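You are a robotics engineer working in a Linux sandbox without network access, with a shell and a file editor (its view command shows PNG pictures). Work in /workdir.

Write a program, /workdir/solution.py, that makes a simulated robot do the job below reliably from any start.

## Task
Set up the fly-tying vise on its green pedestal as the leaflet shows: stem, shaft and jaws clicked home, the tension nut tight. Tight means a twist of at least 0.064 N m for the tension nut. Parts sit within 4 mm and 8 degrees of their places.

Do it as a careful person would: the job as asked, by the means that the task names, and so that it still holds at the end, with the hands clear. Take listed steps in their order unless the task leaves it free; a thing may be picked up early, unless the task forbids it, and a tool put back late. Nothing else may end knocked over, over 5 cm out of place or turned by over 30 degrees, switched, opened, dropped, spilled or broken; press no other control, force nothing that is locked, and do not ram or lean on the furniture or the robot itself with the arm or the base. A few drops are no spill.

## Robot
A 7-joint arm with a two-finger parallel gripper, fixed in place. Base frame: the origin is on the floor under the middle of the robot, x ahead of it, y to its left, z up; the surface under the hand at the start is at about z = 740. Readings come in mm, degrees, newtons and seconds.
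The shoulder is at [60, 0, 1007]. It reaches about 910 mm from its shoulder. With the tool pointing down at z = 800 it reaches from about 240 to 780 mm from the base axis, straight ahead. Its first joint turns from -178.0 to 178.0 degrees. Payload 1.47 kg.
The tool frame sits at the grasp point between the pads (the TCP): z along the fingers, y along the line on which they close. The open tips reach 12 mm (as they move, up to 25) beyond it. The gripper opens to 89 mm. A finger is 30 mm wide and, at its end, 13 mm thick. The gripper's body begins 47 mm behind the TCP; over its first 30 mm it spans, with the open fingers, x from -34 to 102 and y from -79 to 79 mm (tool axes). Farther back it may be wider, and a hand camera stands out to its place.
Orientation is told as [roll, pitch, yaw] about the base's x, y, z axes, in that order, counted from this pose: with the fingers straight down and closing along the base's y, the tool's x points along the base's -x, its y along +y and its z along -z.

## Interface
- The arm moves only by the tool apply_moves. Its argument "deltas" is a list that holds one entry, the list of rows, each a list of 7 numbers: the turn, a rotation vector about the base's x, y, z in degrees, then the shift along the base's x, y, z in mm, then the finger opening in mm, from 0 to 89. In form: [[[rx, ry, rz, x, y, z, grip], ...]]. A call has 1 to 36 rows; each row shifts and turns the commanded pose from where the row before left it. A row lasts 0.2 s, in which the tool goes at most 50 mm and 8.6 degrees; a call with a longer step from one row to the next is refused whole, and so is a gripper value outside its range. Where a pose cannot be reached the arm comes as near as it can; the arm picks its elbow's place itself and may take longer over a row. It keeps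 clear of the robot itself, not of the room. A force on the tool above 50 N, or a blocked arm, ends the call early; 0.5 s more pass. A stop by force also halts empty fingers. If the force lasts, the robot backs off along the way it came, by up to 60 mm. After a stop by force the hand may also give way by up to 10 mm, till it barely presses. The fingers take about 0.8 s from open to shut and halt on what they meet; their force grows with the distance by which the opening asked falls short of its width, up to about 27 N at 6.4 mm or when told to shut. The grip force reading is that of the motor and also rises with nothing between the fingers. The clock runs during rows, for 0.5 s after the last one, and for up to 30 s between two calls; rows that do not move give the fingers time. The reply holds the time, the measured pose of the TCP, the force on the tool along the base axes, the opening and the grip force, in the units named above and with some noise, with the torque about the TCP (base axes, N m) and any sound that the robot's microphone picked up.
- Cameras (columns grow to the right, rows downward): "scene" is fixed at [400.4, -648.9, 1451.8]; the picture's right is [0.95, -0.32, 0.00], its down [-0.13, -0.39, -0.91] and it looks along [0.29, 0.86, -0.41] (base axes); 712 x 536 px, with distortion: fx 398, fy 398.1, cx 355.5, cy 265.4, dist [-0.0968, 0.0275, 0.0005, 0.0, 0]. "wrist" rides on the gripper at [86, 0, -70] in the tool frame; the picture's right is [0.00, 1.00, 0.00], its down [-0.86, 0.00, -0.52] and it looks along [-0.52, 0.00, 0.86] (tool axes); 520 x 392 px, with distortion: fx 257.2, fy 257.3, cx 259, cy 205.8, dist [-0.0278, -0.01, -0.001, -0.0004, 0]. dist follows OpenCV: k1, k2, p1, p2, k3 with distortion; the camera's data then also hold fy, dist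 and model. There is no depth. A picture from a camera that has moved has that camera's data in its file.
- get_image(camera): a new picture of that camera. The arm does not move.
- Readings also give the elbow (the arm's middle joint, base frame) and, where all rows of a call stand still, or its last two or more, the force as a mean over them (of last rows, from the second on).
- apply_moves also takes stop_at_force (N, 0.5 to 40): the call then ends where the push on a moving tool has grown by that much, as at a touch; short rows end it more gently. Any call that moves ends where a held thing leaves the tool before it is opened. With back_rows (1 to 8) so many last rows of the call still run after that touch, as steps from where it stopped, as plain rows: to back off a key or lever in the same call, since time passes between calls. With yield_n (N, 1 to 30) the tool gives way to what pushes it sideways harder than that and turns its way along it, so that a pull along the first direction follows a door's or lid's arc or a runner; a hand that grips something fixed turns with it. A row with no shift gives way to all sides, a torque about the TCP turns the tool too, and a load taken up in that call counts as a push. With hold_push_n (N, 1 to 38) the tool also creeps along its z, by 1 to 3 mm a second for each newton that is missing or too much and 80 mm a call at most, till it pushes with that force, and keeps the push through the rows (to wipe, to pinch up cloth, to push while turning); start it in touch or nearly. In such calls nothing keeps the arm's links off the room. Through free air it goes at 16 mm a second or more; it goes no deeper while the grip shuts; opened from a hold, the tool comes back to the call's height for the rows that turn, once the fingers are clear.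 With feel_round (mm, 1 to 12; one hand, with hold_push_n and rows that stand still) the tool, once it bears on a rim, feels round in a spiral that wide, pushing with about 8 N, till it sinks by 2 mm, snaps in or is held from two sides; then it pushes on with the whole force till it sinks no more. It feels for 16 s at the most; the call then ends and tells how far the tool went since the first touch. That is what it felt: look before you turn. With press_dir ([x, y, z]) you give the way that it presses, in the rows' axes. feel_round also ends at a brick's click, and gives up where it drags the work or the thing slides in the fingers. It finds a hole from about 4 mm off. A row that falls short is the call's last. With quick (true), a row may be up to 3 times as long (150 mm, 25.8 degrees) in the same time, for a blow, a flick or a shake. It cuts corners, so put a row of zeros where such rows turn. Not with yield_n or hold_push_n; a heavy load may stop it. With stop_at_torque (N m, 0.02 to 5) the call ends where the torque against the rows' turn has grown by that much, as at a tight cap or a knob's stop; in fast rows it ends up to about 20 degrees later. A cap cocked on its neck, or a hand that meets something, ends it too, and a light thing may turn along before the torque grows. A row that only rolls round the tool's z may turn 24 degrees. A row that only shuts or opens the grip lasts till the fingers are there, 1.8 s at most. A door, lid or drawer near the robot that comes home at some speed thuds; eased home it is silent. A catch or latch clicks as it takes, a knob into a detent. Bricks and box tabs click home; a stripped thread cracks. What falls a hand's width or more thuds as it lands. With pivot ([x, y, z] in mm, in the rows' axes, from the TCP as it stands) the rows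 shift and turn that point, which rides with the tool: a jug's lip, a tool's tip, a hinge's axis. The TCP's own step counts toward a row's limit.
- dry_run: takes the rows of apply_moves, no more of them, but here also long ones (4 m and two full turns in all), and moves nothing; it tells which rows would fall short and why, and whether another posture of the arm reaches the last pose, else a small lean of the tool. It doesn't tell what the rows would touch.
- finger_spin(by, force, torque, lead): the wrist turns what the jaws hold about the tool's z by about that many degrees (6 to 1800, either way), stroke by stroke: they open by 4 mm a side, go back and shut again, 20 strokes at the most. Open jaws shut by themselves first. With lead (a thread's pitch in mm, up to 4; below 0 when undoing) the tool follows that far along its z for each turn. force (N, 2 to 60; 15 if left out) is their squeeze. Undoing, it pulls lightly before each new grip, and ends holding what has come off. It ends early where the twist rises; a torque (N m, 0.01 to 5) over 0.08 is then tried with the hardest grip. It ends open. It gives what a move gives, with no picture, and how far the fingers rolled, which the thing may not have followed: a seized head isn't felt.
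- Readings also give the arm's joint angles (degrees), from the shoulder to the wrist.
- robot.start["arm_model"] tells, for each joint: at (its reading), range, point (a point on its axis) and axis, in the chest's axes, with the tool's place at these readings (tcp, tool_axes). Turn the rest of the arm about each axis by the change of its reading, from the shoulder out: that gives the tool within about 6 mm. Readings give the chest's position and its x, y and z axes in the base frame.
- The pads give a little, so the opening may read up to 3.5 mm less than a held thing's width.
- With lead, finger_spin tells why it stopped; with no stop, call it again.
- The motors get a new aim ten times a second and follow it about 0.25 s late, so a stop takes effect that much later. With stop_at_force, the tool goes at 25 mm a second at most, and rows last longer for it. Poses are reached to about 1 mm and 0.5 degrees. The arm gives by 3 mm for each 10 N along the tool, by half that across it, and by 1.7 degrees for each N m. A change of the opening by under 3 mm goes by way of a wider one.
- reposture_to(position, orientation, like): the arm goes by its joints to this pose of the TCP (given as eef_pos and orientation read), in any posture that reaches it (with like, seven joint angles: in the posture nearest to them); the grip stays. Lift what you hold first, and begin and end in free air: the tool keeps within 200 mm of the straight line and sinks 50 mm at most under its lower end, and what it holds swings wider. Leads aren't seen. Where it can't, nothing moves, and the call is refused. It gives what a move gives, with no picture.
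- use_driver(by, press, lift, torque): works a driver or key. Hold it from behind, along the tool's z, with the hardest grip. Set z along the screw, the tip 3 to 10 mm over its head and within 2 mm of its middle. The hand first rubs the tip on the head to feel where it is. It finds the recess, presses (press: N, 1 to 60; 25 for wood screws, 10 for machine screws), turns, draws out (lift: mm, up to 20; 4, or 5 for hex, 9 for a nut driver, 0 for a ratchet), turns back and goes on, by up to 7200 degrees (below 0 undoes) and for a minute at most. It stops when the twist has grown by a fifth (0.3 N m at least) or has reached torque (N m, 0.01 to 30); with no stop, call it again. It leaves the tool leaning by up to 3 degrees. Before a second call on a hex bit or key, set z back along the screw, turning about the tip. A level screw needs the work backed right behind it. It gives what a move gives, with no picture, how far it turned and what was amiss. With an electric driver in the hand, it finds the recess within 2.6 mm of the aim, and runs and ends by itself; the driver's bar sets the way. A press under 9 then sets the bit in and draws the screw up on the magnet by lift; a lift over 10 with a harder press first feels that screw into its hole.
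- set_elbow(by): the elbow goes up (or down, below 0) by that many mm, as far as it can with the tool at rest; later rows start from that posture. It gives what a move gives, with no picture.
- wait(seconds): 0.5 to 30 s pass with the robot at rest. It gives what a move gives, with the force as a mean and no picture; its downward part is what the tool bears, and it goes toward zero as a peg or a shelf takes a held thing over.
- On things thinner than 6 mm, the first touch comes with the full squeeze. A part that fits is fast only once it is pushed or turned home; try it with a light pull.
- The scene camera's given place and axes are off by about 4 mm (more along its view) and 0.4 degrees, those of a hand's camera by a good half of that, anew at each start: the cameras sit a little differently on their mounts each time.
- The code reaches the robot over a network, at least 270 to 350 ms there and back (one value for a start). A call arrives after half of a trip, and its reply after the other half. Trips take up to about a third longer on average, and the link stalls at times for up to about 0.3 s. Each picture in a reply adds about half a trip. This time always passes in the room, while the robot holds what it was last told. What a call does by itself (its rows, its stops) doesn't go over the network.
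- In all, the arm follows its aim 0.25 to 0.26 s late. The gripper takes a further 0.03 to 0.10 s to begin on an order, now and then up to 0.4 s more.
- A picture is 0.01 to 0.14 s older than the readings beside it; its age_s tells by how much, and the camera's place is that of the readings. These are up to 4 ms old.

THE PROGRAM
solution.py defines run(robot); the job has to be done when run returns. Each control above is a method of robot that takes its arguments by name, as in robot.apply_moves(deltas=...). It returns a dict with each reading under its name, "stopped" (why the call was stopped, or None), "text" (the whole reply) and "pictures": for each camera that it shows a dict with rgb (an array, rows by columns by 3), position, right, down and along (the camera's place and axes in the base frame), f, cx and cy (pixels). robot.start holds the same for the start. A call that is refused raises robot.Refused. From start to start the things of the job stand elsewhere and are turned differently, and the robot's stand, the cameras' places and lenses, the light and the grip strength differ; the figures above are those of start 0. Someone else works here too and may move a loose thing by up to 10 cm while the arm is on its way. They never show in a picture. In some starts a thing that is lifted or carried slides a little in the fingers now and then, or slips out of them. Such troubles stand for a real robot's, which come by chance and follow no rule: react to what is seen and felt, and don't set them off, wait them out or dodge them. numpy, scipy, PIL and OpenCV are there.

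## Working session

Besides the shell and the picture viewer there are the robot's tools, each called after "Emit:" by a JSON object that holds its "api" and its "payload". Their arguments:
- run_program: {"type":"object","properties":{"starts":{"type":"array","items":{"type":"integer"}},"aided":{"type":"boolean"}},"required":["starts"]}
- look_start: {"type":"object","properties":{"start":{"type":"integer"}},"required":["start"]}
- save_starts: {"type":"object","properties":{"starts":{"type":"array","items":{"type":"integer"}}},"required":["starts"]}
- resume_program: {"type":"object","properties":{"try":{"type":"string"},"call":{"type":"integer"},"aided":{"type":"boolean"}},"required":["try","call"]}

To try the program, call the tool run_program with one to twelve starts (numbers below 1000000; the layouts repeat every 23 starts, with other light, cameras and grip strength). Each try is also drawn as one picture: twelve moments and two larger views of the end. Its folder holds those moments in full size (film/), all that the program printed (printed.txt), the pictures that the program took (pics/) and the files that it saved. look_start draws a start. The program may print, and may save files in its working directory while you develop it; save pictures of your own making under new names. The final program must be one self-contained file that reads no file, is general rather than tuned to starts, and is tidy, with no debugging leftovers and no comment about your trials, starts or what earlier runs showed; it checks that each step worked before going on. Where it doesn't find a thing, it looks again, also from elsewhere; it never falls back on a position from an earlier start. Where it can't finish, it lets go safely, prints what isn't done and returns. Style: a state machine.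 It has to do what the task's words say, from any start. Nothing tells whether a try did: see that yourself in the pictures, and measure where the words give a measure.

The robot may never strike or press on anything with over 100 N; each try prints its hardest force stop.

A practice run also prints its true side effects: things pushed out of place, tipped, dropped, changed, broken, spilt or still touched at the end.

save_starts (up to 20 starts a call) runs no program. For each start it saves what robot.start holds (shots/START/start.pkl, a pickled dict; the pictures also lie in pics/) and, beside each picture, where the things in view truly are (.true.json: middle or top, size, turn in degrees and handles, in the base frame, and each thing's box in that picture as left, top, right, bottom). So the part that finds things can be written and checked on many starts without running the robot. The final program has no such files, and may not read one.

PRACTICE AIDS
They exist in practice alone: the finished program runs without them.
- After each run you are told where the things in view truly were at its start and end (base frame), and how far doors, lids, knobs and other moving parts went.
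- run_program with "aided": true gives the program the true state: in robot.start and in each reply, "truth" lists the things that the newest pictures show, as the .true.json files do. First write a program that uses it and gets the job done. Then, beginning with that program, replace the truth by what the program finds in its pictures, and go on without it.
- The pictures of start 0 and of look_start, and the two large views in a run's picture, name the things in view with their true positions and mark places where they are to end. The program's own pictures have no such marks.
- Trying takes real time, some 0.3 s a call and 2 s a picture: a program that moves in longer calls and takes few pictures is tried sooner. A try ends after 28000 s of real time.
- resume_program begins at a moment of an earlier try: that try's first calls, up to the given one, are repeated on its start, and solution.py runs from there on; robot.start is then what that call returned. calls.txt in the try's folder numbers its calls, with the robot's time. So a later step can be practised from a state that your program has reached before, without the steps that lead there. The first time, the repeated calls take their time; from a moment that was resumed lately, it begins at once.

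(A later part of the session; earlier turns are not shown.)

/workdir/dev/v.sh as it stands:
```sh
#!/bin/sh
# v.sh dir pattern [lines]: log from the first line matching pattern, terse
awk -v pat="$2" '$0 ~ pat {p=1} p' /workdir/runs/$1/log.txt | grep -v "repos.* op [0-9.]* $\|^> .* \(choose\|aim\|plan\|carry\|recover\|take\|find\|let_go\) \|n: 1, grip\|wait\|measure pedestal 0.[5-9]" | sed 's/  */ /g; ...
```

Emit:
{"api": "run_program", "payload": {"starts": [9,13,14,15,16,17], "aided": true}}

```text
start 9: the program ran to its end; ended at 2272 s after 1227 calls; force stops 0; side effects: none; picture: runs/047_start9/film.png
truly, at the start (base frame, mm): vise pedestal middle [296.0, 375.0, 759.0], turned 153.0 degrees; thread spool middle [202.0, 803.0, 754.0], turned -12.0 degrees; thread spool middle [84.0, 634.0, 762.0], turned -56.0 degrees; stacker cup middle [580.0, 109.0, 764.0], turned 73.0 degrees; stacker funnel middle [659.0, 219.0, 766.0], turned 55.0 degrees; stop collar middle [346.0, 761.0, 745.0], turned -27.0 degrees; bobbin cradle middle [-4.0, 582.0, 789.0], turned -92.0 degrees; spacer sleeve middle [95.0, 546.0, 756.0], turned 160.0 degrees; sight plate arm middle [342.0, 557.0, 751.0], turned -53.0 degrees; sight plate middle [212.0, 679.0, 779.0], turned -45.0 degrees; vise head middle [639.0, 326.0, 769.0], turned -141.0 degrees; friction washer middle [455.0, 288.0, 742.0], turned -120.0 degrees; crank handle middle [763.0, 149.0, 750.0], turned -17.0 degrees; vise stem middle [152.0, 725.0, 824.0], turned -45.0 degrees; rotary shaft middle [719.0, 225.0, 770.0], turned -141.0 degrees; tension nut middle [573.0, 208.0, 761.0], turned -51.0 degrees
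truly, at the end (base frame, mm): vise pedestal middle [296.0, 375.0, 759.0], turned 153.0 degrees; thread spool middle [331.0, 395.0, 770.0], turned -27.0 degrees; thread spool middle [296.0, 413.0, 770.0], turned -88.0 degrees; stacker cup middle [366.0, 374.0, 772.0], turned 110.0 degrees; stacker funnel middle [366.0, 374.0, 782.0], turned 91.0 degrees; stop collar middle [244.0, 382.0, 821.0], turned -116.0 degrees; bobbin cradle middle [306.0, 350.0, 869.0], turned 153.0 degrees; spacer sleeve middle [243.0, 382.0, 849.0], turned 126.0 degrees; sight plate arm middle [282.0, 338.0, 864.0], turned 152.0 degrees; sight plate middle [314.0, 294.0, 890.0], turned -28.0 degrees; vise head middle [245.0, 381.0, 912.0], turned 64.0 degrees; friction washer middle [230.0, 389.0, 920.0], turned -85.0 degrees; crank handle middle [224.0, 391.0, 949.0], turned -116.0 degrees; vise stem middle [243.0, 382.0, 832.0], turned -116.0 degrees; rotary shaft middle [251.0, 378.0, 905.0], turned 64.0 degrees; tension nut middle [214.0, 396.0, 920.0], turned 64.0 degrees
crank: the fingers met something on their way
stacker funnel: there is no place to look from
stacker funnel: there is no place to look from
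The vise is set up.
calls 1227 t 2272 cpu 168 real 1328

start 13: the program ran to its end; ended at 2182 s after 1215 calls; force stops 0; side effects: none; picture: runs/047_start13/film.png
truly, at the start (base frame, mm): vise pedestal middle [473.0, 247.0, 759.0], turned -60.0 degrees; thread spool middle [538.0, 530.0, 754.0], turned -3.0 degrees; thread spool middle [488.0, 617.0, 754.0], turned 65.0 degrees; stacker cup middle [654.0, 219.0, 756.0], turned -79.0 degrees; stacker funnel middle [561.0, 140.0, 758.0], turned -112.0 degrees; stop collar middle [320.0, 296.0, 753.0], turned -58.0 degrees; bobbin cradle middle [132.0, 535.0, 784.0], turned -87.0 degrees; spacer sleeve middle [207.0, 284.0, 747.0], turned 136.0 degrees; sight plate arm middle [607.0, 388.0, 751.0], turned -54.0 degrees; sight plate middle [340.0, 507.0, 779.0], turned -44.0 degrees; vise head middle [753.0, 162.0, 769.0], turned -144.0 degrees; friction washer middle [457.0, 101.0, 742.0], turned -71.0 degrees; crank handle middle [622.0, -53.0, 750.0], turned -80.0 degrees; vise stem middle [279.0, 552.0, 824.0], turned -44.0 degrees; rotary shaft middle [829.0, 57.0, 770.0], turned -144.0 degrees; tension nut middle [681.0, 48.0, 761.0], turned -54.0 degrees
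truly, at the end (base frame, mm): vise pedestal middle [473.0, 247.0, 759.0], turned -60.0 degrees; thread spool middle [433.0, 250.0, 770.0], turned -3.0 degrees; thread spool middle [453.0, 215.0, 770.0], turned -5.0 degrees; stacker cup middle [414.0, 286.0, 772.0], turned -67.0 degrees; stacker funnel middle [414.0, 286.0, 782.0], turned -71.0 degrees; stop collar middle [514.0, 213.0, 821.0], turned -89.0 degrees; bobbin cradle middle [477.0, 273.0, 869.0], turned -58.0 degrees; spacer sleeve middle [514.0, 213.0, 849.0], turned -76.0 degrees; sight plate arm middle [504.0, 271.0, 864.0], turned -60.0 degrees; sight plate middle [501.0, 324.0, 890.0], turned -59.0 degrees; vise head middle [513.0, 214.0, 912.0], turned -150.0 degrees; crank handle middle [524.0, 194.0, 950.0], turned 30.0 degrees; vise stem middle [514.0, 213.0, 832.0], turned -60.0 degrees; rotary shaft middle [510.0, 220.0, 905.0], turned -150.0 degrees; tension nut middle [530.0, 185.0, 920.0], turned -79.0 degrees; vise jaw middle [477.0, 269.0, 901.0], turned -150.0 degrees
bobbin cradle: the fingers met something on their way
The vise is set up.
calls 1215 t 2181 cpu 97 real 1179

start 14: the program ran to its end; ended at 2798 s after 1481 calls; force stops 0; side effects: none; picture: runs/047_start14/film.png
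truly, at the start (base frame, mm): vise pedestal middle [461.0, 275.0, 759.0], turned 35.0 degrees; thread spool middle [96.0, 614.0, 754.0], turned -120.0 degrees; thread spool middle [382.0, 379.0, 754.0], turned 15.0 degrees; stacker cup middle [515.0, 168.0, 756.0], turned 80.0 degrees; stacker funnel middle [572.0, -56.0, 758.0], turned -77.0 degrees; stop collar middle [312.0, 314.0, 745.0], turned -8.0 degrees; bobbin cradle middle [540.0, 485.0, 784.0], turned -56.0 degrees; spacer sleeve middle [38.0, 584.0, 748.0], turned 139.0 degrees; sight plate arm middle [201.0, 545.0, 759.0], turned -65.0 degrees; sight plate middle [310.0, 591.0, 779.0], turned -43.0 degrees; vise head middle [777.0, 214.0, 769.0], turned -147.0 degrees; friction washer middle [818.0, -26.0, 742.0], turned 44.0 degrees; crank handle middle [606.0, 108.0, 753.0], turned 82.0 degrees; vise stem middle [249.0, 635.0, 824.0], turned -43.0 degrees; rotary shaft middle [849.0, 106.0, 770.0], turned -147.0 degrees; tension nut middle [701.0, 103.0, 761.0], turned -57.0 degrees
truly, at the end (base frame, mm): vise pedestal middle [413.0, 237.0, 759.0], turned 114.0 degrees; thread spool middle [453.0, 231.0, 770.0], turned -96.0 degrees; thread spool middle [436.0, 267.0, 770.0], turned 91.0 degrees; stacker cup middle [468.0, 193.0, 772.0], turned -179.0 degrees; stacker funnel middle [468.0, 193.0, 782.0], turned 46.0 degrees; stop collar middle [376.0, 275.0, 821.0], turned -21.0 degrees; bobbin cradle middle [406.0, 212.0, 869.0], turned 115.0 degrees; spacer sleeve middle [376.0, 275.0, 848.0], turned 73.0 degrees; sight plate arm middle [380.0, 217.0, 864.0], turned 114.0 degrees; sight plate middle [377.0, 165.0, 890.0], turned -65.0 degrees; vise head middle [377.0, 274.0, 912.0],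 turned 25.0 degrees; friction washer middle [370.0, 290.0, 920.0], turned -159.0 degrees; crank handle middle [367.0, 295.0, 950.0], turned -155.0 degrees; vise stem middle [376.0, 275.0, 832.0], turned -65.0 degrees; rotary shaft middle [380.0, 268.0, 905.0], turned 25.0 degrees; tension nut middle [363.0, 305.0, 921.0], turned 25.0 degrees
stacker funnel: it slipped out of the fingers
sight arm: it slipped out of the fingers
The vise is set up.
calls 1481 t 2797 cpu 198 real 1632

start 15: the program ran to its end; ended at 2485 s after 1433 calls; force stops 0; side effects: none; picture: runs/047_start15/film.png
truly, at the start (base frame, mm): vise pedestal middle [457.0, 344.0, 759.0], turned -48.0 degrees; thread spool middle [550.0, 461.0, 754.0], turned 73.0 degrees; thread spool middle [154.0, 434.0, 754.0], turned -101.0 degrees; stacker cup middle [482.0, 179.0, 756.0], turned 110.0 degrees; stacker funnel middle [351.0, 197.0, 758.0], turned 70.0 degrees; stop collar middle [371.0, 446.0, 745.0], turned -31.0 degrees; bobbin cradle middle [378.0, 260.0, 784.0], turned 152.0 degrees; spacer sleeve middle [230.0, 351.0, 748.0], turned -134.0 degrees; sight plate arm middle [176.0, 750.0, 751.0], turned 163.0 degrees; sight plate middle [318.0, 643.0, 779.0], turned -45.0 degrees; vise head middle [726.0, 232.0, 769.0], turned -152.0 degrees; friction washer middle [570.0, 519.0, 742.0], turned -75.0 degrees; crank handle middle [746.0, -28.0, 746.0], turned -34.0 degrees; vise stem middle [258.0, 689.0, 824.0], turned -45.0 degrees; rotary shaft middle [787.0, 118.0, 770.0], turned -152.0 degrees; tension nut middle [640.0, 128.0, 761.0], turned -62.0 degrees
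truly, at the end (base frame, mm): vise pedestal middle [465.0, 359.0, 759.0], turned -59.0 degrees; thread spool middle [425.0, 361.0, 770.0], turned 74.0 degrees; thread spool middle [445.0, 326.0, 770.0], turned -157.0 degrees; stacker cup middle [406.0, 397.0, 772.0], turned 106.0 degrees; stacker funnel middle [406.0, 397.0, 782.0], turned 109.0 degrees; bobbin cradle middle [472.0, 386.0, 869.0], turned -61.0 degrees; spacer sleeve middle [506.0, 325.0, 849.0], turned -172.0 degrees; sight plate arm middle [496.0, 382.0, 864.0], turned -59.0 degrees; sight plate middle [493.0, 436.0, 890.0], turned -59.0 degrees; vise head middle [505.0, 326.0, 912.0], turned -149.0 degrees; crank handle middle [518.0, 307.0, 950.0], turned 31.0 degrees; vise stem middle [506.0, 325.0, 832.0], turned -59.0 degrees; rotary shaft middle [502.0, 332.0, 905.0], turned -149.0 degrees; tension nut middle [523.0, 297.0, 921.0], turned -147.0 degrees; vise jaw middle [468.0, 380.0, 901.0], turned -149.0 degrees; stem parts board middle [258.0, 555.0, 754.0], turned -45.0 degrees
stacker cup: it slipped out of the fingers
stacker funnel: it slipped out of the fingers
head: it slipped out of the fingers
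The vise is set up.
calls 1433 t 2484 cpu 109 real 1352

start 16: the program ran to its end; ended at 2292 s after 1245 calls; force stops 0; side effects: none; picture: runs/047_start16/film.png
truly, at the start (base frame, mm): vise pedestal middle [467.0, 185.0, 759.0], turned -56.0 degrees; thread spool middle [542.0, 379.0, 754.0], turned 68.0 degrees; thread spool middle [220.0, 565.0, 762.0], turned 142.0 degrees; stacker cup middle [777.0, 251.0, 756.0], turned -169.0 degrees; stacker funnel middle [576.0, 98.0, 758.0], turned -129.0 degrees; stop collar middle [302.0, 480.0, 753.0], turned -8.0 degrees; bobbin cradle middle [621.0, 329.0, 784.0], turned -156.0 degrees; spacer sleeve middle [277.0, 258.0, 748.0], turned 148.0 degrees; sight plate arm middle [502.0, 458.0, 751.0], turned -118.0 degrees; sight plate middle [312.0, 546.0, 779.0], turned -48.0 degrees; vise head middle [752.0, 149.0, 769.0], turned -140.0 degrees; crank handle middle [694.0, -110.0, 750.0], turned 75.0 degrees; vise stem middle [254.0, 595.0, 824.0], turned -48.0 degrees; rotary shaft middle [836.0, 50.0, 770.0], turned -140.0 degrees; tension nut middle [690.0, 29.0, 761.0], turned -50.0 degrees; vise jaw middle [721.0, 71.0, 768.0], turned -140.0 degrees
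truly, at the end (base frame, mm): vise pedestal middle [467.0, 185.0, 759.0], turned -56.0 degrees; thread spool middle [427.0, 185.0, 770.0], turned 59.0 degrees; thread spool middle [449.0, 152.0, 770.0], turned 46.0 degrees; stacker cup middle [405.0, 219.0, 772.0], turned -75.0 degrees; stacker funnel middle [406.0, 219.0, 782.0], turned -117.0 degrees; stop collar middle [510.0, 154.0, 821.0], turned -47.0 degrees; bobbin cradle middle [470.0, 212.0, 869.0], turned -56.0 degrees; spacer sleeve middle [510.0, 154.0, 848.0], turned 125.0 degrees; sight plate arm middle [496.0, 211.0, 864.0], turned -56.0 degrees; sight plate middle [491.0, 263.0, 890.0], turned -56.0 degrees; vise head middle [509.0, 155.0, 912.0], turned -146.0 degrees; crank handle middle [522.0, 136.0, 950.0], turned 34.0 degrees; vise stem middle [510.0, 154.0, 832.0], turned -146.0 degrees; rotary shaft middle [505.0, 161.0, 905.0], turned -146.0 degrees; tension nut middle [528.0, 127.0, 920.0], turned -9.0 degrees; vise jaw middle [469.0, 207.0, 901.0], turned -146.0 degrees
washer: the hand has no room for it
The vise is set up.
calls 1245 t 2292 cpu 109 real 1243

start 17: the program ran to its end; ended at 2187 s after 1232 calls; force stops 0; side effects: none; picture: runs/047_start17/film.png
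truly, at the start (base frame, mm): vise pedestal middle [382.0, 451.0, 759.0], turned -105.0 degrees; thread spool middle [276.0, 354.0, 754.0], turned -146.0 degrees; thread spool middle [248.0, 771.0, 754.0], turned -46.0 degrees; stacker cup middle [309.0, 308.0, 756.0], turned -60.0 degrees; stacker funnel middle [291.0, 238.0, 758.0], turned 82.0 degrees; stop collar middle [224.0, 462.0, 750.0], turned 89.0 degrees; bobbin cradle middle [492.0, 350.0, 784.0], turned -145.0 degrees; spacer sleeve middle [222.0, 399.0, 748.0], turned 68.0 degrees; sight plate arm middle [101.0, 634.0, 759.0], turned 148.0 degrees; sight plate middle [205.0, 674.0, 779.0], turned -40.0 degrees; vise head middle [586.0, 289.0, 769.0], turned -137.0 degrees; friction washer middle [647.0, 326.0, 742.0], turned -170.0 degrees; crank handle middle [380.0, 117.0, 746.0], turned 52.0 degrees; vise stem middle [141.0, 714.0, 824.0], turned -40.0 degrees; rotary shaft middle [673.0, 194.0, 770.0], turned -137.0 degrees; tension nut middle [528.0, 167.0, 761.0], turned -47.0 degrees
truly, at the end (base frame, mm): vise pedestal middle [397.0, 452.0, 759.0], turned -93.0 degrees; thread spool middle [364.0, 475.0, 770.0], turned -120.0 degrees; thread spool middle [363.0, 435.0, 770.0], turned -49.0 degrees; stacker cup middle [369.0, 516.0, 772.0], turned -34.0 degrees; stacker funnel middle [369.0, 516.0, 782.0], turned 103.0 degrees; stop collar middle [413.0, 401.0, 821.0], turned 133.0 degrees; bobbin cradle middle [417.0, 471.0, 869.0], turned -93.0 degrees; spacer sleeve middle [413.0, 401.0, 848.0], turned 47.0 degrees; sight plate arm middle [435.0, 455.0, 864.0], turned -92.0 degrees; sight plate middle [461.0, 502.0, 890.0], turned -91.0 degrees; vise head middle [413.0, 402.0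, 912.0], turned 179.0 degrees; crank handle middle [412.0, 379.0, 950.0], turned -1.0 degrees; vise stem middle [413.0, 401.0, 832.0], turned -92.0 degrees; tension nut middle [412.0, 368.0, 920.0], turned 0.0 degrees; vise jaw middle [411.0, 468.0, 901.0], turned 179.0 degrees; stem parts board middle [153.0, 580.0, 754.0], turned -40.0 degrees
The vise is set up.
calls 1232 t 2187 cpu 97 real 1169
```

View /workdir/runs/047_start16/film.png

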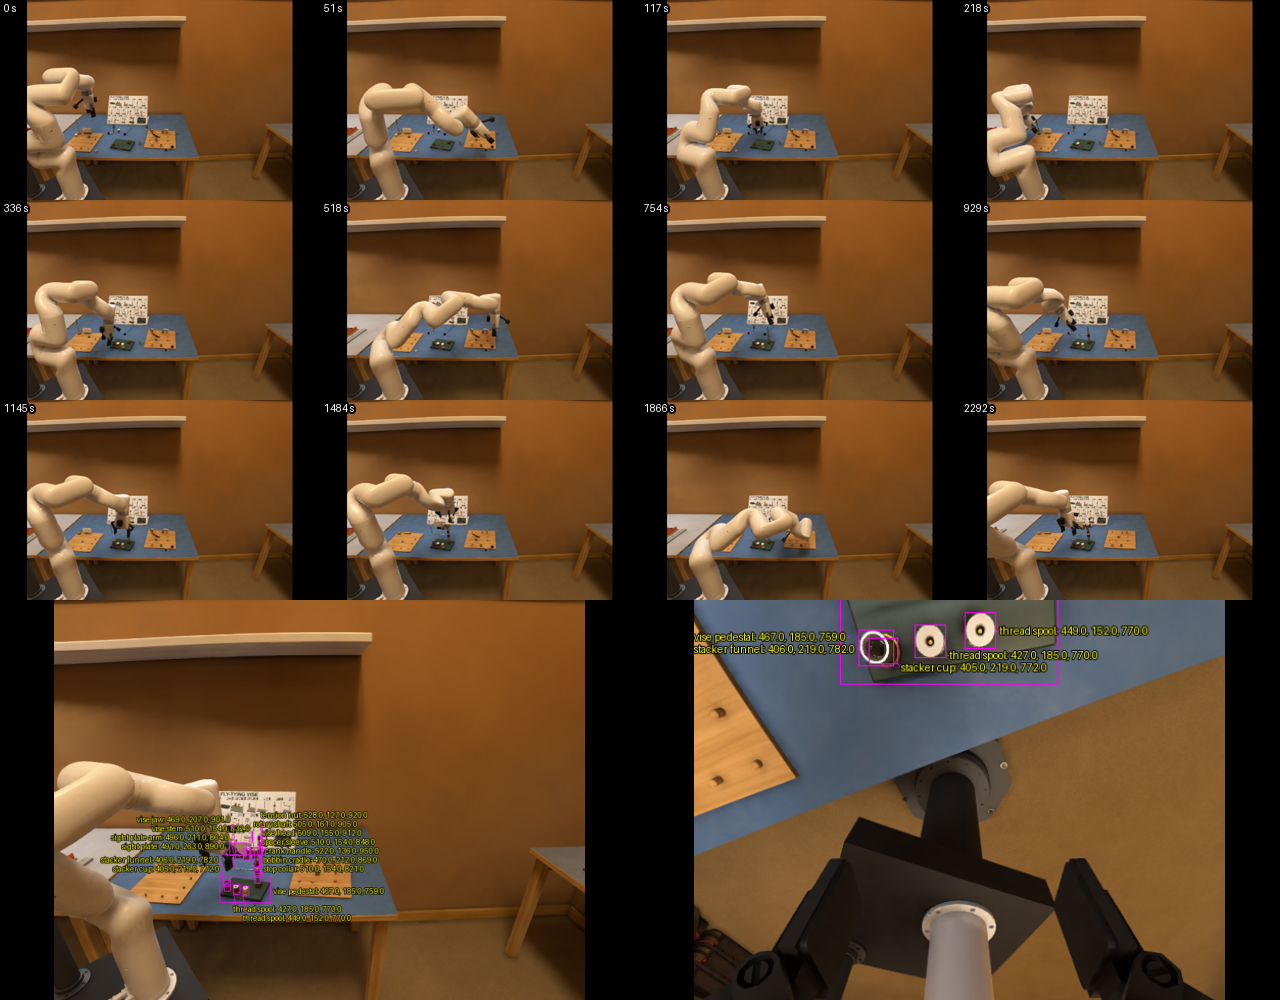

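```bash
cd /workdir/runs; for s in 9 13 14 15 16 17; do echo "== $s"; grep "SETBACK\|slid True\|FORCE\|ELBOW\|REFUSED\| hunt \|^> .* \(slide\|regrip\|press_down\|survey\)\|plan park" 047_start$s/log.txt | sed 's/  */ /g' | cut -c1-130; done
```

```text
== 9
> 0 survey None cpu 2
 2 repos t 6.5 [358.2, 68.6, 946.7] F [-0.2, 0.1, -0.8] op 88.7 ELBOW 13 [ 58. -55. -39. 157. -39. 63. 32.]
 69 repos t 135.4 [149.8, 683.8, 921.5] F [-1.3, 0.1, 0.2] op 88.7 ELBOW 14 [ 56. 30. 31. 114. 17. -10. 146.]
 plan park g0.8 c1.1 lean 25/66 short 7 w 9.3 [-13.6 4.9 132.2] r[ 27. 152.9 -6. ] 40s
 plan park g3.3 c4.4 lean 12/75 short 0 w 4.2 [-142. 21. 78.1] r[ 80.2 -80.2 61.5] 2s
 slid True true [0.8 1.2 0.5] 0.48 -> 0.74 [-1.2 0. 0.3] [ 0. -0.4 0. ]
 plan park g3.3 c3.8 lean -1/75 short 0 w 4.2 [-142. 21.6 79. ] r[ 79.9 -79.9 61.8] 0s
! SETBACK 877 take crank the fingers met something on their way
! SETBACK 1114 check stacker funnel there is no place to look from
! SETBACK 1115 check stacker funnel there is no place to look from
== 13
> 0 survey None cpu 1
 6 repos t 9.6 [354.7, 81.2, 1038.4] F [0.1, 0.4, 1.0] op 88.9 ELBOW 12 [ 56. -53. -28. 144. -27. 75. 26.]
 9 repos t 12.9 [386.3, 193.3, 1122.2] F [-0.1, 0.2, 0.5] op 88.9 ELBOW 12 [ 77. -43. -30. 128. -28. 73. 24.]
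 plan park g0.0 c0.1 lean 0/0 short 0 w 19.6 [ 0. 0. 26.4] r[ 0. 180. 0.] 0s
! SETBACK 376 take bobbin cradle the fingers met something on their way
> 530 hunt sight arm cpu 60
 hunt ['sight arm'] ['[564.7 294.4 739. ] r[ -3. 1.5 -39.4]']
== 14
> 0 survey None cpu 1
! SETBACK 208 carry stacker funnel it slipped out of the fingers
> 218 hunt stacker funnel cpu 30
 hunt ['stacker funnel'] []
> 228 survey stacker funnel cpu 31
> 278 hunt stacker funnel cpu 44
> 382 hunt washer cpu 121
 hunt ['washer'] ['[817.8 -25.4 739. ] r[ 2.5 1.9 14.2]']
> 404 slide washer cpu 123
 plan park g0.3 c0.7 lean 5/5 short 0 w 19.6 [-2.9 0. 26.7] r[ -0. -175. -0.] 0s
 slid True true [ 0.3 -0.6 -2.9] 0.47 -> 0.65 [-0.3 0. 3. ] [0. 0. 0.]
 plan park g0.3 c0.3 lean -1/5 short 0 w 19.6 [-3.4 0. 29.2] r[ -0. -175. -0.] 0s
 plan park g0.7 c0.9 lean 24/10 short 0 w 17.8 [-4.1 0. 23.2] r[ 0. 170. 0.] 0s
! SETBACK 735 carry sight arm it slipped out of the fingers
> 753 hunt sight arm cpu 141
 hunt ['sight arm'] ['[236.6 358.5 747.2] r[ -1.8 1.5 -89. ]']
> 952 hunt shaft cpu 155
 hunt ['shaft'] ['[843.5 113. 783.3] r[ 0.8 0. -55.5]']
> 969 hunt shaft cpu 158
 hunt ['shaft'] ['[844. 113.1 783.3] r[ 1. -0. -55.5]']
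 slid True true [-0.1 0.2 0.9] 0.28 -> 0.46 [ 0.1 -0. 1.2] [0. 1.6 0. ]
 slid True true [ 0.1 -0.2 1.1] 0.49 -> 0.62 [-0.6 0. -0. ] [0. 3. 0.]
> 1219 regrip shaft cpu 182
> 1252 regrip tension nut cpu 183
== 15
> 0 survey None cpu 1
! SETBACK 171 take stacker cup it slipped out of the fingers
> 187 hunt stacker cup cpu 27
 hunt ['stacker cup'] ['[482.8 180.7 772.2] r[177.7 -7.3 -0.2]']
! SETBACK 260 take stacker funnel it slipped out of the fingers
> 273 hunt stacker funnel cpu 32
 hunt ['stacker funnel'] ['[349. 198.7 740. ] r[ 0.4 0.5 -0.8]']
> 295 hunt stacker funnel cpu 34
 hunt ['stacker funnel'] ['[415. 159.4 739.5] r[ 0.1 -0.3 9.6]']
 plan park g0.3 c0.7 lean 5/5 short 0 w 19.6 [-2.9 0. 26.7] r[ -0. -175. -0.] 1s
> 577 press_down bobbin cradle cpu 65
 slid True true [ 0. -1.4 1.1] 0.47 -> 0.67 [-0. 0. 0.] [ 0. -1.1 0. ]
! SETBACK 849 take head it slipped out of the fingers
> 872 hunt head cpu 78
 hunt ['head'] ['[726.7 230.7 776.2] r[ 0.3 -0.8 -62.1]']
== 16
> 0 survey None cpu 1
> 255 slide washer cpu 50
> 275 hunt washer cpu 51
 hunt ['washer'] ['[876.3 -46.4 738. ] r[-0.8 0.8 -2.9]']
! SETBACK 298 plan washer the hand has no room for it
> 321 slide washer cpu 59
 plan park g0.3 c0.6 lean 5/5 short 0 w 19.6 [-2.9 0. 26.7] r[ -0. -175. -0.] 1s
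== 17
> 0 survey None cpu 1
 14 repos t 21.7 [8.6, 301.5, 946.9] F [-0.6, -0.5, 1.0] op 88.7 ELBOW 18 [133. -49. -31. 158. -30. 58. 24.]
```

```bash
cd /workdir/dev; W=175 ./v.sh 047_start16 "^> 255 slide" 42; echo; W=175 ./v.sh 047_start14 "^> 404 slide" 10
```

```text
> 255 slide washer cpu 50
 261 {saf: 4, sum: [0.0, -0.0, -25.0], n: 9, grip: 4.0} [894.8, -30.3, 777.0] F [0.4, -0.5, 0.2] op 3.6 
 262 {saf: 2, sum: [0.0, 0.0, -8.0], n: 12, grip: 4.0} [895.1, -29.8, 770.5] F [-0.2, -0.4, 1.2] op 3.2 stopped in row 11: touch; the commanded pose now lies on the row's line
 263 {push: 4, sum: [-153.2, -128.6, 0.0], n: 36, grip: 4.0} [740.3, -159.0, 766.0] F [1.6, 1.3, 3.0] op 3.2 
 264 {saf: 8, sum: [0.0, 0.0, 30.0], n: 7, grip: 4.0} [740.5, -159.2, 795.6] F [-0.1, 0.0, -0.2] op 3.6 
 close washer 0.20 [ 738. -137.8 759.6] r[ -52.1 -112.4 -29.2] moved [-13.7 18.7 16.5] tilt 121 err [-138.1 -90.5 16.6] 3
> 275 hunt washer cpu 51
 hunt ['washer'] ['[876.3 -46.4 738. ] r[-0.8 0.8 -2.9]']
 close washer 0.42 [874.8 -45.6 740. ] r[-0. 0. -5.] moved [-1.5 0.8 2. ] tilt 0 err [-0.2 0.4 0. ] 3
! SETBACK 298 plan washer the hand has no room for it
 close washer 0.48 [875.9 -46. 740.1] r[-0.4 0.3 12. ] moved [ 1.1 -0.4 0.1] tilt 0 err [0.9 0. 0.1] 3
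> 321 slide washer cpu 59
 326 {saf: 4, sum: [0.0, 0.0, -25.0], n: 9, grip: 4.0} [870.7, -46.5, 778.6] F [-0.3, 0.0, -0.7] op 4.6 
 327 {saf: 2, sum: [0.0, 0.0, -8.0], n: 12, grip: 4.0} [872.1, -46.0, 771.5] F [-0.6, 0.7, 0.8] op 3.5 stopped in row 12: touch; the commanded pose now lies on the row's line,
 328 {push: 4, sum: [-114.9, -96.4, 0.0], n: 36, grip: 4.0} [757.0, -142.8, 770.5] F [0.5, 0.5, 3.5] op 3.5 
 329 {saf: 8, sum: [0.0, 0.0, 30.0], n: 7, grip: 4.0} [758.0, -142.6, 800.2] F [0.1, 0.2, -0.2] op 3.1 
 close washer 0.47 [ 769.4 -135.9 740. ] r[ -0. 0. -13.5] moved [ 8.4 6.5 -0.1] tilt 0 err [-0.6 0.1 0. ] 3
 plan park g0.3 c0.6 lean 5/5 short 0 w 19.6 [-2.9 0. 26.7] r[ -0. -175. -0.] 1s
 measure washer 0.63 moved [ 0.5 0.2 -0.4] [0. 0. 0.] err [-0.1 0.3 -0.4] 1
 348 {saf: 4, sum: [2.5, -2.4, -39.8], n: 14, grip: 28.6} [771.4, -138.8, 772.8] F [-0.2, 1.3, -0.4] op 29.1 
 349 {saf: 2, sum: [0.3, -0.3, -7.5], n: 11, grip: 28.6} [770.9, -139.3, 765.6] F [0.5, 0.1, 1.5] op 29.1 
 352 {saf: 8, sum: [0.0, 0.0, 45.0], n: 16} [772.3, -139.2, 810.4] F [0.6, -0.5, -0.3] op 20.0 
 slid False true [0.8 0.7 1.2] 0.62
> 356 lay_down washer cpu 61
 357 {saf: 3, sum: [0.0, 0.0, -33.0], n: 22} [241.4, 455.8, 774.2] F [1.0, -0.1, 0.3] op 20.0 stopped in row 22: touch; the commanded pose now lies on the row's line, as far a
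 359 {saf: 8, sum: [-3.0, -2.5, 44.8], n: 10, grip: 28.6} [236.0, 451.9, 819.4] F [0.4, -0.7, -0.1] op 29.0 
 close stem 0.69 [253.6 594.4 748. ] r[ -0.1 0.2 -47.6] moved [0.4 2.6 0.1] tilt 0 err [-0.1 -0.6 -0.4] 3
 plan fit g0.0 c0.0 lean 0/0 short 0 w 9.3 [ 0. 0. 136.2] r[127.3 127.3 0. ] 0s
 measure stem 0.71 moved [-0.2 -0. -0.2] [-0.2 -0.1 -0.1] err [-0.5 -0.4 -0.7] 1
 377 {saf: 4, sum: [-0.2, 0.0, -45.0], n: 15, grip: 18.3} [255.7, 595.0, 884.4] F [0.7, 0.4, 0.5] op 18.4 
 380 {saf: 8, sum: [0.0, 0.0, 45.0], n: 16} [253.4, 594.2, 929.3] F [0.1, -0.7, -1.5] op 9.1 left 37.9 side [ 256.7 -440.9 -0.1] 
 slid False true [ 0.7 -0.7 0.5] 0.75
> 384 put_on stem cpu 62
 385 {push: 4, n: 21} [509.7, 153.8, 894.1] F [-1.4, -0.5, 4.3] op 9.1 left 0.5 side [-0. -0. -0.] heard: snap
 387 {saf: 8, sum: [0.0, 0.0, 45.0], n: 9, grip: 18.3} [510.1, 154.8, 935.6] F [0.3, 0.6, 0.4] op 18.3 
> 387 check stem cpu 62
 measure stem 0.67 moved [ 0.3 -0.3 0.5] [-0. -0. 0.6] rel [0.4 0.1 0.5] r[-0. -0. 0.6] err [-0.1 0.4 0. ] 3
 measure stem 0.66 moved [ 0. 0.1 -0.2] [ 0.1 -0. -0. ] rel [0.3 0.1 0.3] r[ 0.1 0. -0. ] err [-0.1 0.4 -0.2] 3
 close stop collar 0.73 [301.5 480. 748. ] r[ 0. -0. 21.2] moved [-0.3 3.8 -1.1] tilt 0 err [-0.5 0. 0. ] 3
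 plan fit g0.0 c0.4 lean 0/0 short 28 w 21.3 [ 0. 0. 26.4] r[ 0. 180. 0.] 1s
 measure stop collar 0.84 moved [-0.2 0.2 -0.1] [-0. -0. 0.] err [-0.8 0.3 -0.1] 1
 431 {saf: 4, sum: [0.0, 0.0, -40.0], n: 14, grip: 30.3} [301.3, 480.6, 777.1] F [0.3, 0.2, -0.4] op 30.4 

> 404 slide washer cpu 123
 409 {saf: 4, sum: [0.0, -0.0, -25.0], n: 9, grip: 4.0} [825.5, -27.1, 777.6] F [0.2, 0.2, 0.2] op 3.3 
 410 {saf: 2, sum: [0.0, 0.0, -8.0], n: 12, grip: 4.0} [824.7, -26.9, 772.1] F [0.0, 0.0, -0.4] op 2.8 stopped in row 10: touch; the commanded pose now lies on the row's line,
 411 {push: 4, sum: [-38.6, -46.0, 0.0], n: 20, grip: 4.0} [785.7, -72.6, 770.8] F [1.5, 0.5, 3.4] op 0.1 
 412 {saf: 8, sum: [0.0, 0.0, 30.0], n: 7, grip: 4.0} [786.3, -71.7, 800.7] F [0.6, 0.1, 0.2] op 3.2 
 close washer 0.39 [781.6 -66.2 740. ] r[ 0. -0. -19.2] moved [ 1.6 5.9 -0. ] tilt 0 err [-0.4 -0.2 0. ] 3
 plan park g0.3 c0.7 lean 5/5 short 0 w 19.6 [-2.9 0. 26.7] r[ -0. -175. -0.] 0s
 measure washer 0.51 moved [ 0.3 -0.8 -0.6] [-0.1 0. 0. ] err [-0. -0.9 -0.6] 1
 428 {saf: 4, sum: [2.3, -2.6, -39.8], n: 14, grip: 28.6} [783.6, -68.1, 771.8] F [-0.1, -0.2, 0.6] op 28.8 
 429 {saf: 2, sum: [0.3, -0.3, -7.5], n: 11, grip: 28.6} [783.5, -67.5, 766.2] F [-0.2, -0.1, 1.4] op 28.8 
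```

```bash
cd /workdir/dev; W=175 ./v.sh 047_start14 "^> 9[2-4][0-9] aim shaft" 45;  echo ......; W=175 ./v.sh 047_start14 "^> 1[12][0-9][0-9] put_on tension" 60
```

```text
 measure head 0.56 moved [-0.1 0.2 0.1] [ 0.5 -0.2 0. ] rel [ 0.3 0.4 -0.5] r[ 0.1 -0.5 -0.3] err [-0.3 0.6 -0.6] 3
 close shaft 0.34 [844.3 113.3 785.7] r[ -0.2 0.1 -56.4] moved [-1.2 -0.1 0.6] tilt 0 err [ 0.2 -0.3 0.7] 3
> 952 hunt shaft cpu 155
 hunt ['shaft'] ['[843.5 113. 783.3] r[ 0.8 0. -55.5]']
 close shaft 0.32 [844.1 113.5 785.9] r[ -1.2 0.5 -57.1] moved [ 0.1 -0. 2.7] tilt 1 err [-0.2 -0.2 0.9] 3
> 969 hunt shaft cpu 158
 hunt ['shaft'] ['[844. 113.1 783.3] r[ 1. -0. -55.5]']
 close shaft 0.34 [844.6 113.4 786. ] r[ -1.2 0.4 -56.8] moved [ 0.1 -0.2 2.8] tilt 1 err [ 0.3 -0.3 1. ] 3
 plan fit g1.5 c1.7 lean 21/23 short 0 w 15.4 [-20.8 -8. 19.9] r[ 1.5 171.9 33.4] 5s
 measure shaft 0.44 moved [-0.7 0.2 -0.9] [ 0.7 -0.5 0.6] err [-0.2 0.1 0.1] 1
 993 {saf: 4, sum: [15.5, 5.3, -41.9], n: 15, grip: 24.4} [825.7, 126.8, 805.8] F [0.2, -0.4, -0.3] op 24.5 
 996 {saf: 8, sum: [0.0, 0.0, 45.0], n: 16} [827.5, 128.6, 850.0] F [-0.9, 0.0, -1.2] op 14.8 left 322.7 side [-331.1 -148. 86. ] 
 slid True true [-0.1 0.2 0.9] 0.28 -> 0.46 [ 0.1 -0. 1.2] [0. 1.6 0. ]
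 plan fit g1.5 c1.6 lean -1/23 short 0 w 15.4 [-21.6 -8.6 21.3] r[ 1.9 170.3 33.1] 0s
 slid False true [0.6 1.2 0.9] 0.87
> 1007 put_on shaft cpu 170
 1008 {push: 3, n: 36} [408.5, 223.6, 940.2] F [1.7, -1.4, 0.9] op 14.8 left 22.9 side [ 0.1 0. -0.2] 
 1009 {push: 3, n: 20} [406.9, 226.2, 940.5] F [1.7, -1.9, -0.2] op 14.8 left 19.7 side [ 0. 0. -0.7] 
 1010 {push: 3, n: 18} [406.3, 229.7, 940.6] F [0.4, -2.7, 1.9] op 14.8 left 16.5 side [-0.2 -0.1 -0.7] 
 1011 {push: 3, n: 15} [405.8, 231.6, 940.1] F [1.1, -2.9, 2.1] op 14.8 left 15.0 side [-0.3 -0.1 0.1] 
 1012 {push: 3, n: 14} [407.4, 232.3, 940.5] F [1.0, -1.6, 1.5] op 14.8 left 14.7 side [-0.3 -0.1 -0.1] 
 1013 {push: 3, feel_round: 2.5, n: 9} [400.4, 245.3, 941.7] F [0.9, -1.1, -1.0] op 14.8 left 0.5 side [-0.6 -0.3 -1.5] went: [-5.6, 13.3, 1.9] | heard: snap | stopped in row 
 1015 {saf: 8, sum: [17.3, 1.8, 41.5], n: 9, grip: 24.4} [418.0, 247.2, 984.0] F [0.4, -0.5, 0.6] op 24.6 
> 1015 check shaft cpu 170
 measure shaft 0.45 moved [ 0.9 -1.7 -0.1] [-2.5 4.9 0.8] rel [-1.7 0.4 -0.7] r[ 5.6 -0.3 0.4] err [-1.1 -0.3 -0.6] 3
 measure head 0.59 moved [ 0.8 -0.9 -0.1] [0.4 0.6 0.3] rel [-0.8 0.1 -0.7] r[ 0.5 -1.2 -0. ] err [-0.2 0.5 -0.8] 3
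 close washer 0.38 [520.7 56.8 740.1] r[ 0.2 -0.8 32.8] moved [ 0.2 -0.3 0.1] tilt 1 err [ 0.7 -0.2 0.1] 3
 plan fit g0.0 c0.2 lean 1/89 short 0 w 19.6 [ 0. 0. 26.4] r[ 0. 180. 0.] 0s
 measure washer 0.44 moved [ 0.8 0.2 -0.6] [-0. -0. -0.] err [ 1.5 -0. -0.4] 1
 1058 {saf: 4, sum: [0.5, 0.3, -40.0], n: 14, grip: 28.6} [520.1, 56.0, 769.4] F [-0.2, 0.2, 0.0] op 28.4 
 1059 {saf: 2, sum: [0.1, 0.0, -8.3], n: 12, grip: 28.6} [519.9, 55.1, 764.3] F [0.3, 0.7, 0.6] op 28.4 stopped in row 12: touch; the commanded pose now lies on the row's line
 1062 {saf: 8, sum: [0.0, 0.0, 45.0], n: 16} [519.7, 57.7, 810.3] F [-0.8, 0.2, 0.2] op 20.1 left -274.1 side [-36.7 -19.4 128.8] 
 slid True true [ 0.1 -0.2 1.1] 0.49 -> 0.62 [-0.6 0. -0. ] [0. 3. 0.]
 plan fit g0.0 c0.1 lean -1/91 short 1.5 w 19.6 [-0.6 0. 24.7] r[ 0. 177. 0.] 0s
 slid False true [-0.1 0. 0.8] 0.86
> 1073 put_on washer cpu 174
 1074 {push: 3, n: 22} [360.8, 312.3, 919.6] F [-1.2, 2.7, 0.0] op 20.1 left 1.4 side [-0.3 -0.1 -0.9] 
 1075 {push: 1, n: 4} [360.8, 312.5, 919.5] F [0.5, 0.4, -0.3] op 20.1 left 1.8 side [-0.3 -0.1 -0.5] 
 1077 {saf: 8, sum: [-17.4, 41.5, -1.2], n: 10, grip: 28.6} [343.2, 353.0, 920.7] F [0.0, 0.3, -0.5] op 29.0 
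> 1077 check washer cpu 174
 measure washer 0.55 moved [-0.8 1.3 0.1] [-0.9 -0.4 1.4] rel [ 0.7 0.3 -0.3] r[ 0.5 -0.2 1.4] err [-0.1 -0. -0.3] 3
 measure head 0.57 moved [-0.7 0.8 0.2] [-1. -0.3 0.6] rel [ 0.2 0.4 -0.4] r[ 0.6 -0.1 0.6] err [-0.1 0.3 -0.5] 3
 close crank 0.56 [603.7 -22.4 745.5] r[ -0.2 -1.8 105.7] moved [-0.2 0.5 -0.4] tilt 2 err [-0.3 0.1 -0.1] 3
 plan fit g0.0 c0.3 lean 2/90 short 1.5 w 17.8 [ 0. 0. 21.7] r[ 0. 180. 0.] 0s
 measure crank 0.50 moved [-0.3 -0.6 -1.2] [-0.7 0.1 0.5] err [-0.9 -0.6 -1.6] 1
......
> 1186 put_on tension nut cpu 180
 1187 {push: 3, n: 8} [348.9, 330.1, 919.3] F [-2.5, 3.3, 0.5] op 21.5 left 3.9 side [0.1 0. 0.2] 
> 1187 tighten tension nut cpu 180
 1188 finge {by: 540, force: 15, torque: 0.15, lead: 1} [351.8, 326.6, 919.5] F [0.6, 1.0, 0.9] op 21.5 heard: pop | fingers rolled: 102.0 | strokes: 2 | stopped: it has come 
 1189 {saf: 8, sum: [-18.7, 41.0, -0.1], n: 9, grip: 21.5} [331.7, 367.7, 920.0] F [0.4, 0.0, -0.3] op 21.5 
> 1189 check shaft cpu 180
 measure shaft 0.39 moved [ 1.3 -2.6 -0.3] [-2.1 3.6 -0.5] rel [-3.3 0.4 -0.6] r[4. 0.1 0.4] err [ 0.5 0.6 -0.6] 3
> 1219 regrip shaft cpu 182
 1224 {saf: 4, sum: [0.0, 0.2, -45.0], n: 16, grip: 24.2} [392.3, 240.1, 919.5] F [-0.5, 0.7, 0.3] op 24.4 
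> 1226 put_on shaft cpu 182
 1227 {push: 3, n: 5} [391.7, 243.9, 919.5] F [1.1, -2.7, 1.7] op 14.8 left -0.7 side [-0.4 -0.2 -0.2] heard: snap
 1229 {saf: 8, sum: [0.1, -0.1, 45.0], n: 10, grip: 24.2} [391.1, 244.9, 963.9] F [-0.2, 0.3, 0.2] op 24.3 
> 1229 check tension nut cpu 182
 measure tension nut 0.52 moved [-1.9 5. -0.6] [-2.4 0.8 0.2] rel [ 5. 0.8 -0.7] r[1.6 1.6 1. ] err [-0.3 -0.1 0.1] 3
> 1252 regrip tension nut cpu 183
 1260 {saf: 4, sum: [19.2, -40.7, -0.2], n: 15, grip: 30.3} [351.1, 331.7, 919.3] F [-0.3, 0.4, -0.5] op 29.6 
> 1262 put_on tension nut cpu 184
 1263 {push: 3, n: 4} [350.5, 331.4, 920.9] F [-0.5, 2.3, 1.8] op 22.1 left 4.5 side [-0.5 -0.2 -0.2] 
> 1263 tighten tension nut cpu 184
 1264 finge {by: 540, force: 15, torque: 0.15, lead: 1} [350.6, 331.1, 920.7] F [0.0, -0.8, 0.3] op 32.8 fingers rolled: 540.0 | strokes: 4
 1266 finge {by: 540, force: 15, torque: 0.15, lead: 1} [350.7, 328.3, 920.0] F [0.1, 0.6, -0.2] op 34.2 fingers rolled: 540.0 | strokes: 4
 1268 finge {by: 540, force: 15, torque: 0.15, lead: 1} [351.7, 327.1, 921.5] F [-0.5, 0.0, -0.7] op 33.5 fingers rolled: 540.0 | strokes: 4
 1270 finge {by: 540, force: 15, torque: 0.15, lead: 1} [351.6, 326.9, 919.3] F [0.7, -0.7, -0.2] op 33.5 fingers rolled: 434.0 | strokes: 5 | stopped: the twist at the wrist 
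 1271 {saf: 8, sum: [-19.8, 40.4, 0.2], n: 10, grip: 33.5} [329.9, 366.0, 919.7] F [0.7, -0.3, 1.1] op 33.5 
> 1271 check tension nut cpu 184
 measure tension nut 0.53 moved [-0.5 -0.1 -0.2] [-2.2 4.5 0.8] rel [-0.4 1.7 -0.4] r[ 4.9 -0.2 1.6] err [-0.4 0.3 -0.4] 3
 measure shaft 0.44 moved [ 0. -0.4 -0.7] [-1. -0.7 -0.1] rel [-0.1 0.1 -0.8] r[-0.2 1. 0.7] err [-0.4 1.2 -1. ] 3
 close jaws 0.50 [749. 130.6 755.7] r[ -0. -0. -55.9] moved [-1.2 0.6 -0.1] tilt 0 no truth 3
 plan fit g0.1 c0.2 lean 0/1 short 0 w 17.9 [-17.5 -3.1 24.2] r[ 0. 180. 0.] 0s
 measure jaws 0.42 moved [-0.6 -0.3 -0.4] [-0.4 1.1 -1. ] no truth 1
 1332 {saf: 4, sum: [0.0, -0.0, -45.0], n: 15, grip: 26.9} [736.1, 142.6, 778.9] F [-0.3, -0.5, -0.5] op 26.7 
 1335 {saf: 8, sum: [-10.7, 15.7, -0.0], n: 10} [725.3, 159.3, 780.9] F [-0.8, 0.8, 0.7] op 17.9 left 216.9 side [-248.8 -112.9 136.5] 
 1336 {saf: 8, sum: [0.0, 0.0, 45.0], n: 16} [726.4, 158.4, 825.0] F [0.6, -1.1, -0.4] op 17.9 left 218.9 side [-248.4 -113.6 92. ] 
 slid False true 0.55
> 1342 put_on jaws cpu 188
 1343 {push: 3, n: 17} [408.4, 215.1, 911.8] F [-1.1, -2.9, -2.0] op 17.9 left 1.3 side [0.4 0.2 1.2] heard: snap
 1344 {push: 3, n: 4} [408.4, 215.1, 911.8] F [-0.7, -2.2, -1.5] op 17.9 left 1.1 side [0.4 0.2 1.2] 
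 1346 {saf: 8, sum: [-0.3, 0.9, 45.0], n: 10, grip: 26.9} [407.7, 217.8, 957.5] F [-0.8, 0.3, 0.0] op 27.0 
> 1346 check jaws cpu 188
 measure jaws 0.56 moved [ 0.2 -2. -1.2] [ 0.1 -1.3 1.6] rel [-2.6 0.2 -1.4] r[-1.5 1.4 2.4] no truth 3
> 1374 inspect None cpu 190
> 1374 check stacker funnel cpu 190
 measure stacker funnel 0.53 moved [ 0.6 0.2 -0.1] [-0. -0.6 -0. ] rel [-0.1 -0.6 -0.1] r[-0.6 0.3 -0. ] err [ 0.7 0.3 -0.1] 3
> 1399 inspect None cpu 192
> 1399 check head cpu 192
 measure head 0.56 moved [-0.3 0.3 -0.5] [1.5 1. 0.5] rel [-0.1 0.6 -0.2] r[-0. -1.8 0.5] err [-0.2 0. -0.3] 3
> 1425 inspect None cpu 193
> 1425 check bobbin cradle cpu 193
 measure bobbin cradle 0.46 moved [-0.5 1.8 -0.8] [3.8 0.6 1. ] rel [ 1.4 -0.2 -0.6] r[-1.3 -3.8 1. ] err [-1.1 0.9 -1.2] 3
> 1444 straighten bobbin cradle cpu 195
> 1444 inspect None cpu 195
> 1444 check sight plate cpu 195
 measure sight arm 0.53 moved [-0.1 1.1 -0.5] [-0.4 0.1 -0.4] rel [0.4 0.1 0.6] r[-0.8 -4.1 0.1] err [ 0.1 0.5 -0.6] 3
 measure sight plate 0.53 moved [-0.6 0.8 2.3] [-0.1 0.7 0.6] rel [ 1.1 0.2 -4.8] r[-0.2 -4.3 0.7] err [-0.4 -0.5 0.2] 3
> 1478 straighten sight plate cpu 198
> 1478 inspect None cpu 198
> 1478 finish None cpu 198
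```

```bash
cd /workdir/dev; grep -c "heard: pop\|pop" ../runs/04[27]_start*/log.txt | tr '\n' ' '; echo; for f in ../runs/04[27]_start*/log.txt; do grep -B1 -A2 "^> .* tighten" $f | sed 's/  */ /g' | grep -v "^>\|^--" | head -2 | cut -c1-170 | sed 's/{.*}//'; done; W=175 ./v.sh 047_start9 "^> 8[67][0-9] take crank" 16; echo ....; W=175 ./v.sh 047_start9 "^> 11[01][0-9] inspect" 16; echo; W=175 ./v.sh 047_start13 "^> 3[56][0-9] plan bobbin" 16
```

```text
../runs/042_start0/log.txt:0 ../runs/042_start11/log.txt:0 ../runs/042_start12/log.txt:1 ../runs/042_start4/log.txt:0 ../runs/042_start7/log.txt:0 ../runs/042_start8/log.txt:0 ../runs/047_start13/log.txt:0 ../runs/047_start14/log.txt:1 ../runs/047_start15/log.txt:0 ../runs/047_start16/log.txt:0 ../runs/047_start17/log.txt:0 ../runs/047_start9/log.txt:0 
 912 apply  t 1553.9 [478.8, 230.1, 921.1] F [2.5, -1.9, 0.0] op 20.7 left 4.7 side [0.3 0.3 0.3] 
 913 finge  t 1583.1 [478.2, 230.7, 921.9] F [0.0, -0.3, 0.0] op 31.5 fingers rolled: 540.0 | strokes: 4
 1028 apply  t 1754.2 [346.7, 331.3, 920.8] F [-2.6, 3.5, -0.4] op 20.4 left 4.3 side [-0.6 -0.3 -0.4] 
 1029 finge  t 1784.9 [346.5, 329.5, 918.8] F [-1.1, 0.3, -0.3] op 31.5 fingers rolled: 540.0 | strokes: 4
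 945 apply  t 1612.7 [545.9, 159.1, 920.4] F [2.2, -3.1, -0.5] op 21.7 left 3.9 side [-0.1 -0. -0.3] 
 946 finge  t 1648.6 [544.0, 160.2, 920.2] F [0.5, -0.2, 0.1] op 32.3 fingers rolled: 540.0 | strokes: 4
 1187 apply  t 2196.1 [348.9, 330.1, 919.3] F [-2.5, 3.3, 0.5] op 21.5 left 3.9 side [0.1 0. 0.2] 
 1188 finge  t 2202.2 [351.8, 326.6, 919.5] F [0.6, 1.0, 0.9] op 21.5 heard: pop | fingers rolled: 102.0 | strokes: 2 | stopped
 1159 apply  t 1936.0 [537.4, 272.8, 920.9] F [0.8, -2.0, -0.6] op 20.4 left 5.5 side [-0.2 -0.1 0.2] 
 1160 finge  t 1965.3 [537.0, 271.5, 921.5] F [-0.7, -0.1, 0.6] op 31.7 fingers rolled: 540.0 | strokes: 4
 1001 apply  t 1752.4 [542.9, 102.3, 919.8] F [2.8, -2.3, 1.4] op 21.6 left 4.4 side [0. 0. 0.8] 
 1002 finge  t 1789.4 [542.8, 105.2, 919.9] F [-0.4, 0.5, 0.6] op 32.8 fingers rolled: 540.0 | strokes: 5
 927 apply  t 1561.4 [411.0, 341.0, 919.8] F [-0.2, -3.6, 1.1] op 21.7 left 4.8 side [ 0.2 -0. 0.2] 
 928 finge  t 1599.0 [411.7, 341.1, 920.1] F [0.2, -0.7, -0.3] op 33.7 fingers rolled: 540.0 | strokes: 5
 987 apply  t 1768.5 [188.9, 409.4, 920.3] F [-3.1, 1.3, 0.3] op 21.8 left 4.7 side [-0. -0. 0.3] 
 988 finge  t 1804.5 [190.0, 408.5, 920.1] F [0.0, 0.2, -0.1] op 32.9 fingers rolled: 540.0 | strokes: 4
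 measure crank 0.73 moved [ 0.3 -0.2 -0.3] [-0.3 -0. -0.1] err [ 0.6 -0.2 0.3] 1
 876 {saf: 4, sum: [0.0, 2.2, -39.9], n: 14, grip: 26.8} [752.0, 111.1, 771.0] F [0.6, 0.4, -1.0] op 26.8 
 877 {saf: 2, sum: [0.0, 0.3, -8.6], n: 13, grip: 26.8} [751.9, 111.0, 770.7] F [-0.6, -0.1, 0.7] op 26.8 stopped in row 5: touch; the commanded pose now lies on the row's lin
! SETBACK 877 take crank the fingers met something on their way
 879 {saf: 8, sum: [-0.8, -2.4, 40.6], n: 9, grip: 26.8} [749.8, 108.6, 812.0] F [-0.1, -0.4, -0.3] op 26.8 
 measure bobbin cradle 0.50 moved [-0.1 -0. 0. ] [-0. -0.1 0. ] rel [ 0.1 -0.6 0. ] r[-0.6 -4.2 -0.1] err [ 0.1 0.7 -1.1] 3
 measure sight arm 0.54 moved [-0.1 0.1 -0.1] [0. 0. 1.1] rel [-0.5 0.2 1. ] r[-1. -3.6 1.1] err [0.4 0.2 0.1] 3
 measure head 0.65 moved [-0.2 -0.2 0.2] [-0.4 -0.7 -0.6] rel [-0.2 0.1 -0.2] r[ 0.8 -0.2 0.9] err [-0.3 0.5 -0.3] 3
 close crank 0.68 [754.3 120.3 746.3] r[ 5.5 -6.8 73.4] moved [ 0.4 -0.6 -0.2] tilt 8 err [ 0.6 -0.6 0.5] 3
 plan fit g0.6 c1.1 lean 25/107 short 0 w 17.8 [ 2.2 0. 23.6] r[ 0. 163. 0.] 1s
 measure crank 0.70 moved [-0.6 0.2 -0.3] [-0.3 0.1 -0.1] err [ 0.1 -0.4 0. ] 1
 915 {saf: 4, sum: [4.6, 16.4, -36.2], n: 14, grip: 26.8} [752.1, 116.9, 774.3] F [-0.3, 0.6, -0.6] op 26.8 
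 916 {saf: 2, sum: [0.6, 2.0, -7.3], n: 11, grip: 26.8} [754.3, 117.8, 771.9] F [0.2, 0.3, 0.8] op 26.8 stopped in row 8: touch; the commanded pose now lies on the row's line,
 919 {saf: 8, sum: [0.0, 0.0, 45.0], n: 16} [754.1, 118.0, 815.3] F [-0.9, 0.5, 0.2] op 18.1 left -596.2 side [ 2.5 4.1 127.3] 
 slid False true [-0.6 -0.1 0.2] 0.79
> 926 put_on crank cpu 150
....
> 1102 inspect None cpu 160
> 1102 check stacker funnel cpu 160
! SETBACK 1114 check stacker funnel there is no place to look from
> 1115 check stacker funnel cpu 160
! SETBACK 1115 check stacker funnel there is no place to look from
> 1116 check stacker funnel cpu 161
 measure bobbin cradle 0.56 moved [-0.1 -0. 0. ] [-0.1 -0. 0.6] rel [ 0.1 -0.5 0. ] r[-0.5 -4.1 0.5] err [ 0.2 0.2 -1. ] 3
 measure sight arm 0.54 moved [-0.1 0.1 -0.1] [0.1 0. 0.6] rel [-0.4 0.1 0.9] r[-1. -3.7 1.7] err [ 0.6 0.5 -0. ] 3
 measure stacker funnel 0.58 moved [-0.2 0.8 0.1] [ 1.3 -0. -0. ] rel [ 0.5 -0.6 0.1] r[-1.2 -0.6 -0. ] err [0. 0.8 0.1] 3
> 1134 inspect None cpu 163
> 1134 check head cpu 163
 measure head 0.69 moved [ 0.2 0.4 -0.1] [0.5 0.7 1.3] rel [-0.7 -0.1 -0.3] r[-0.2 -1.1 1.3] err [-0. 0.3 -0.4] 3
> 1155 inspect None cpu 164
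> 1155 check bobbin cradle cpu 164
 measure bobbin cradle 0.48 moved [-1.1 0.5 -0.9] [1.2 3. 0.4] rel [ 0.8 0.3 -1.1] r[ 0.2 -3.4 0.4] err [-0.6 0.4 -1.2] 3
> 1175 straighten bobbin cradle cpu 165
```

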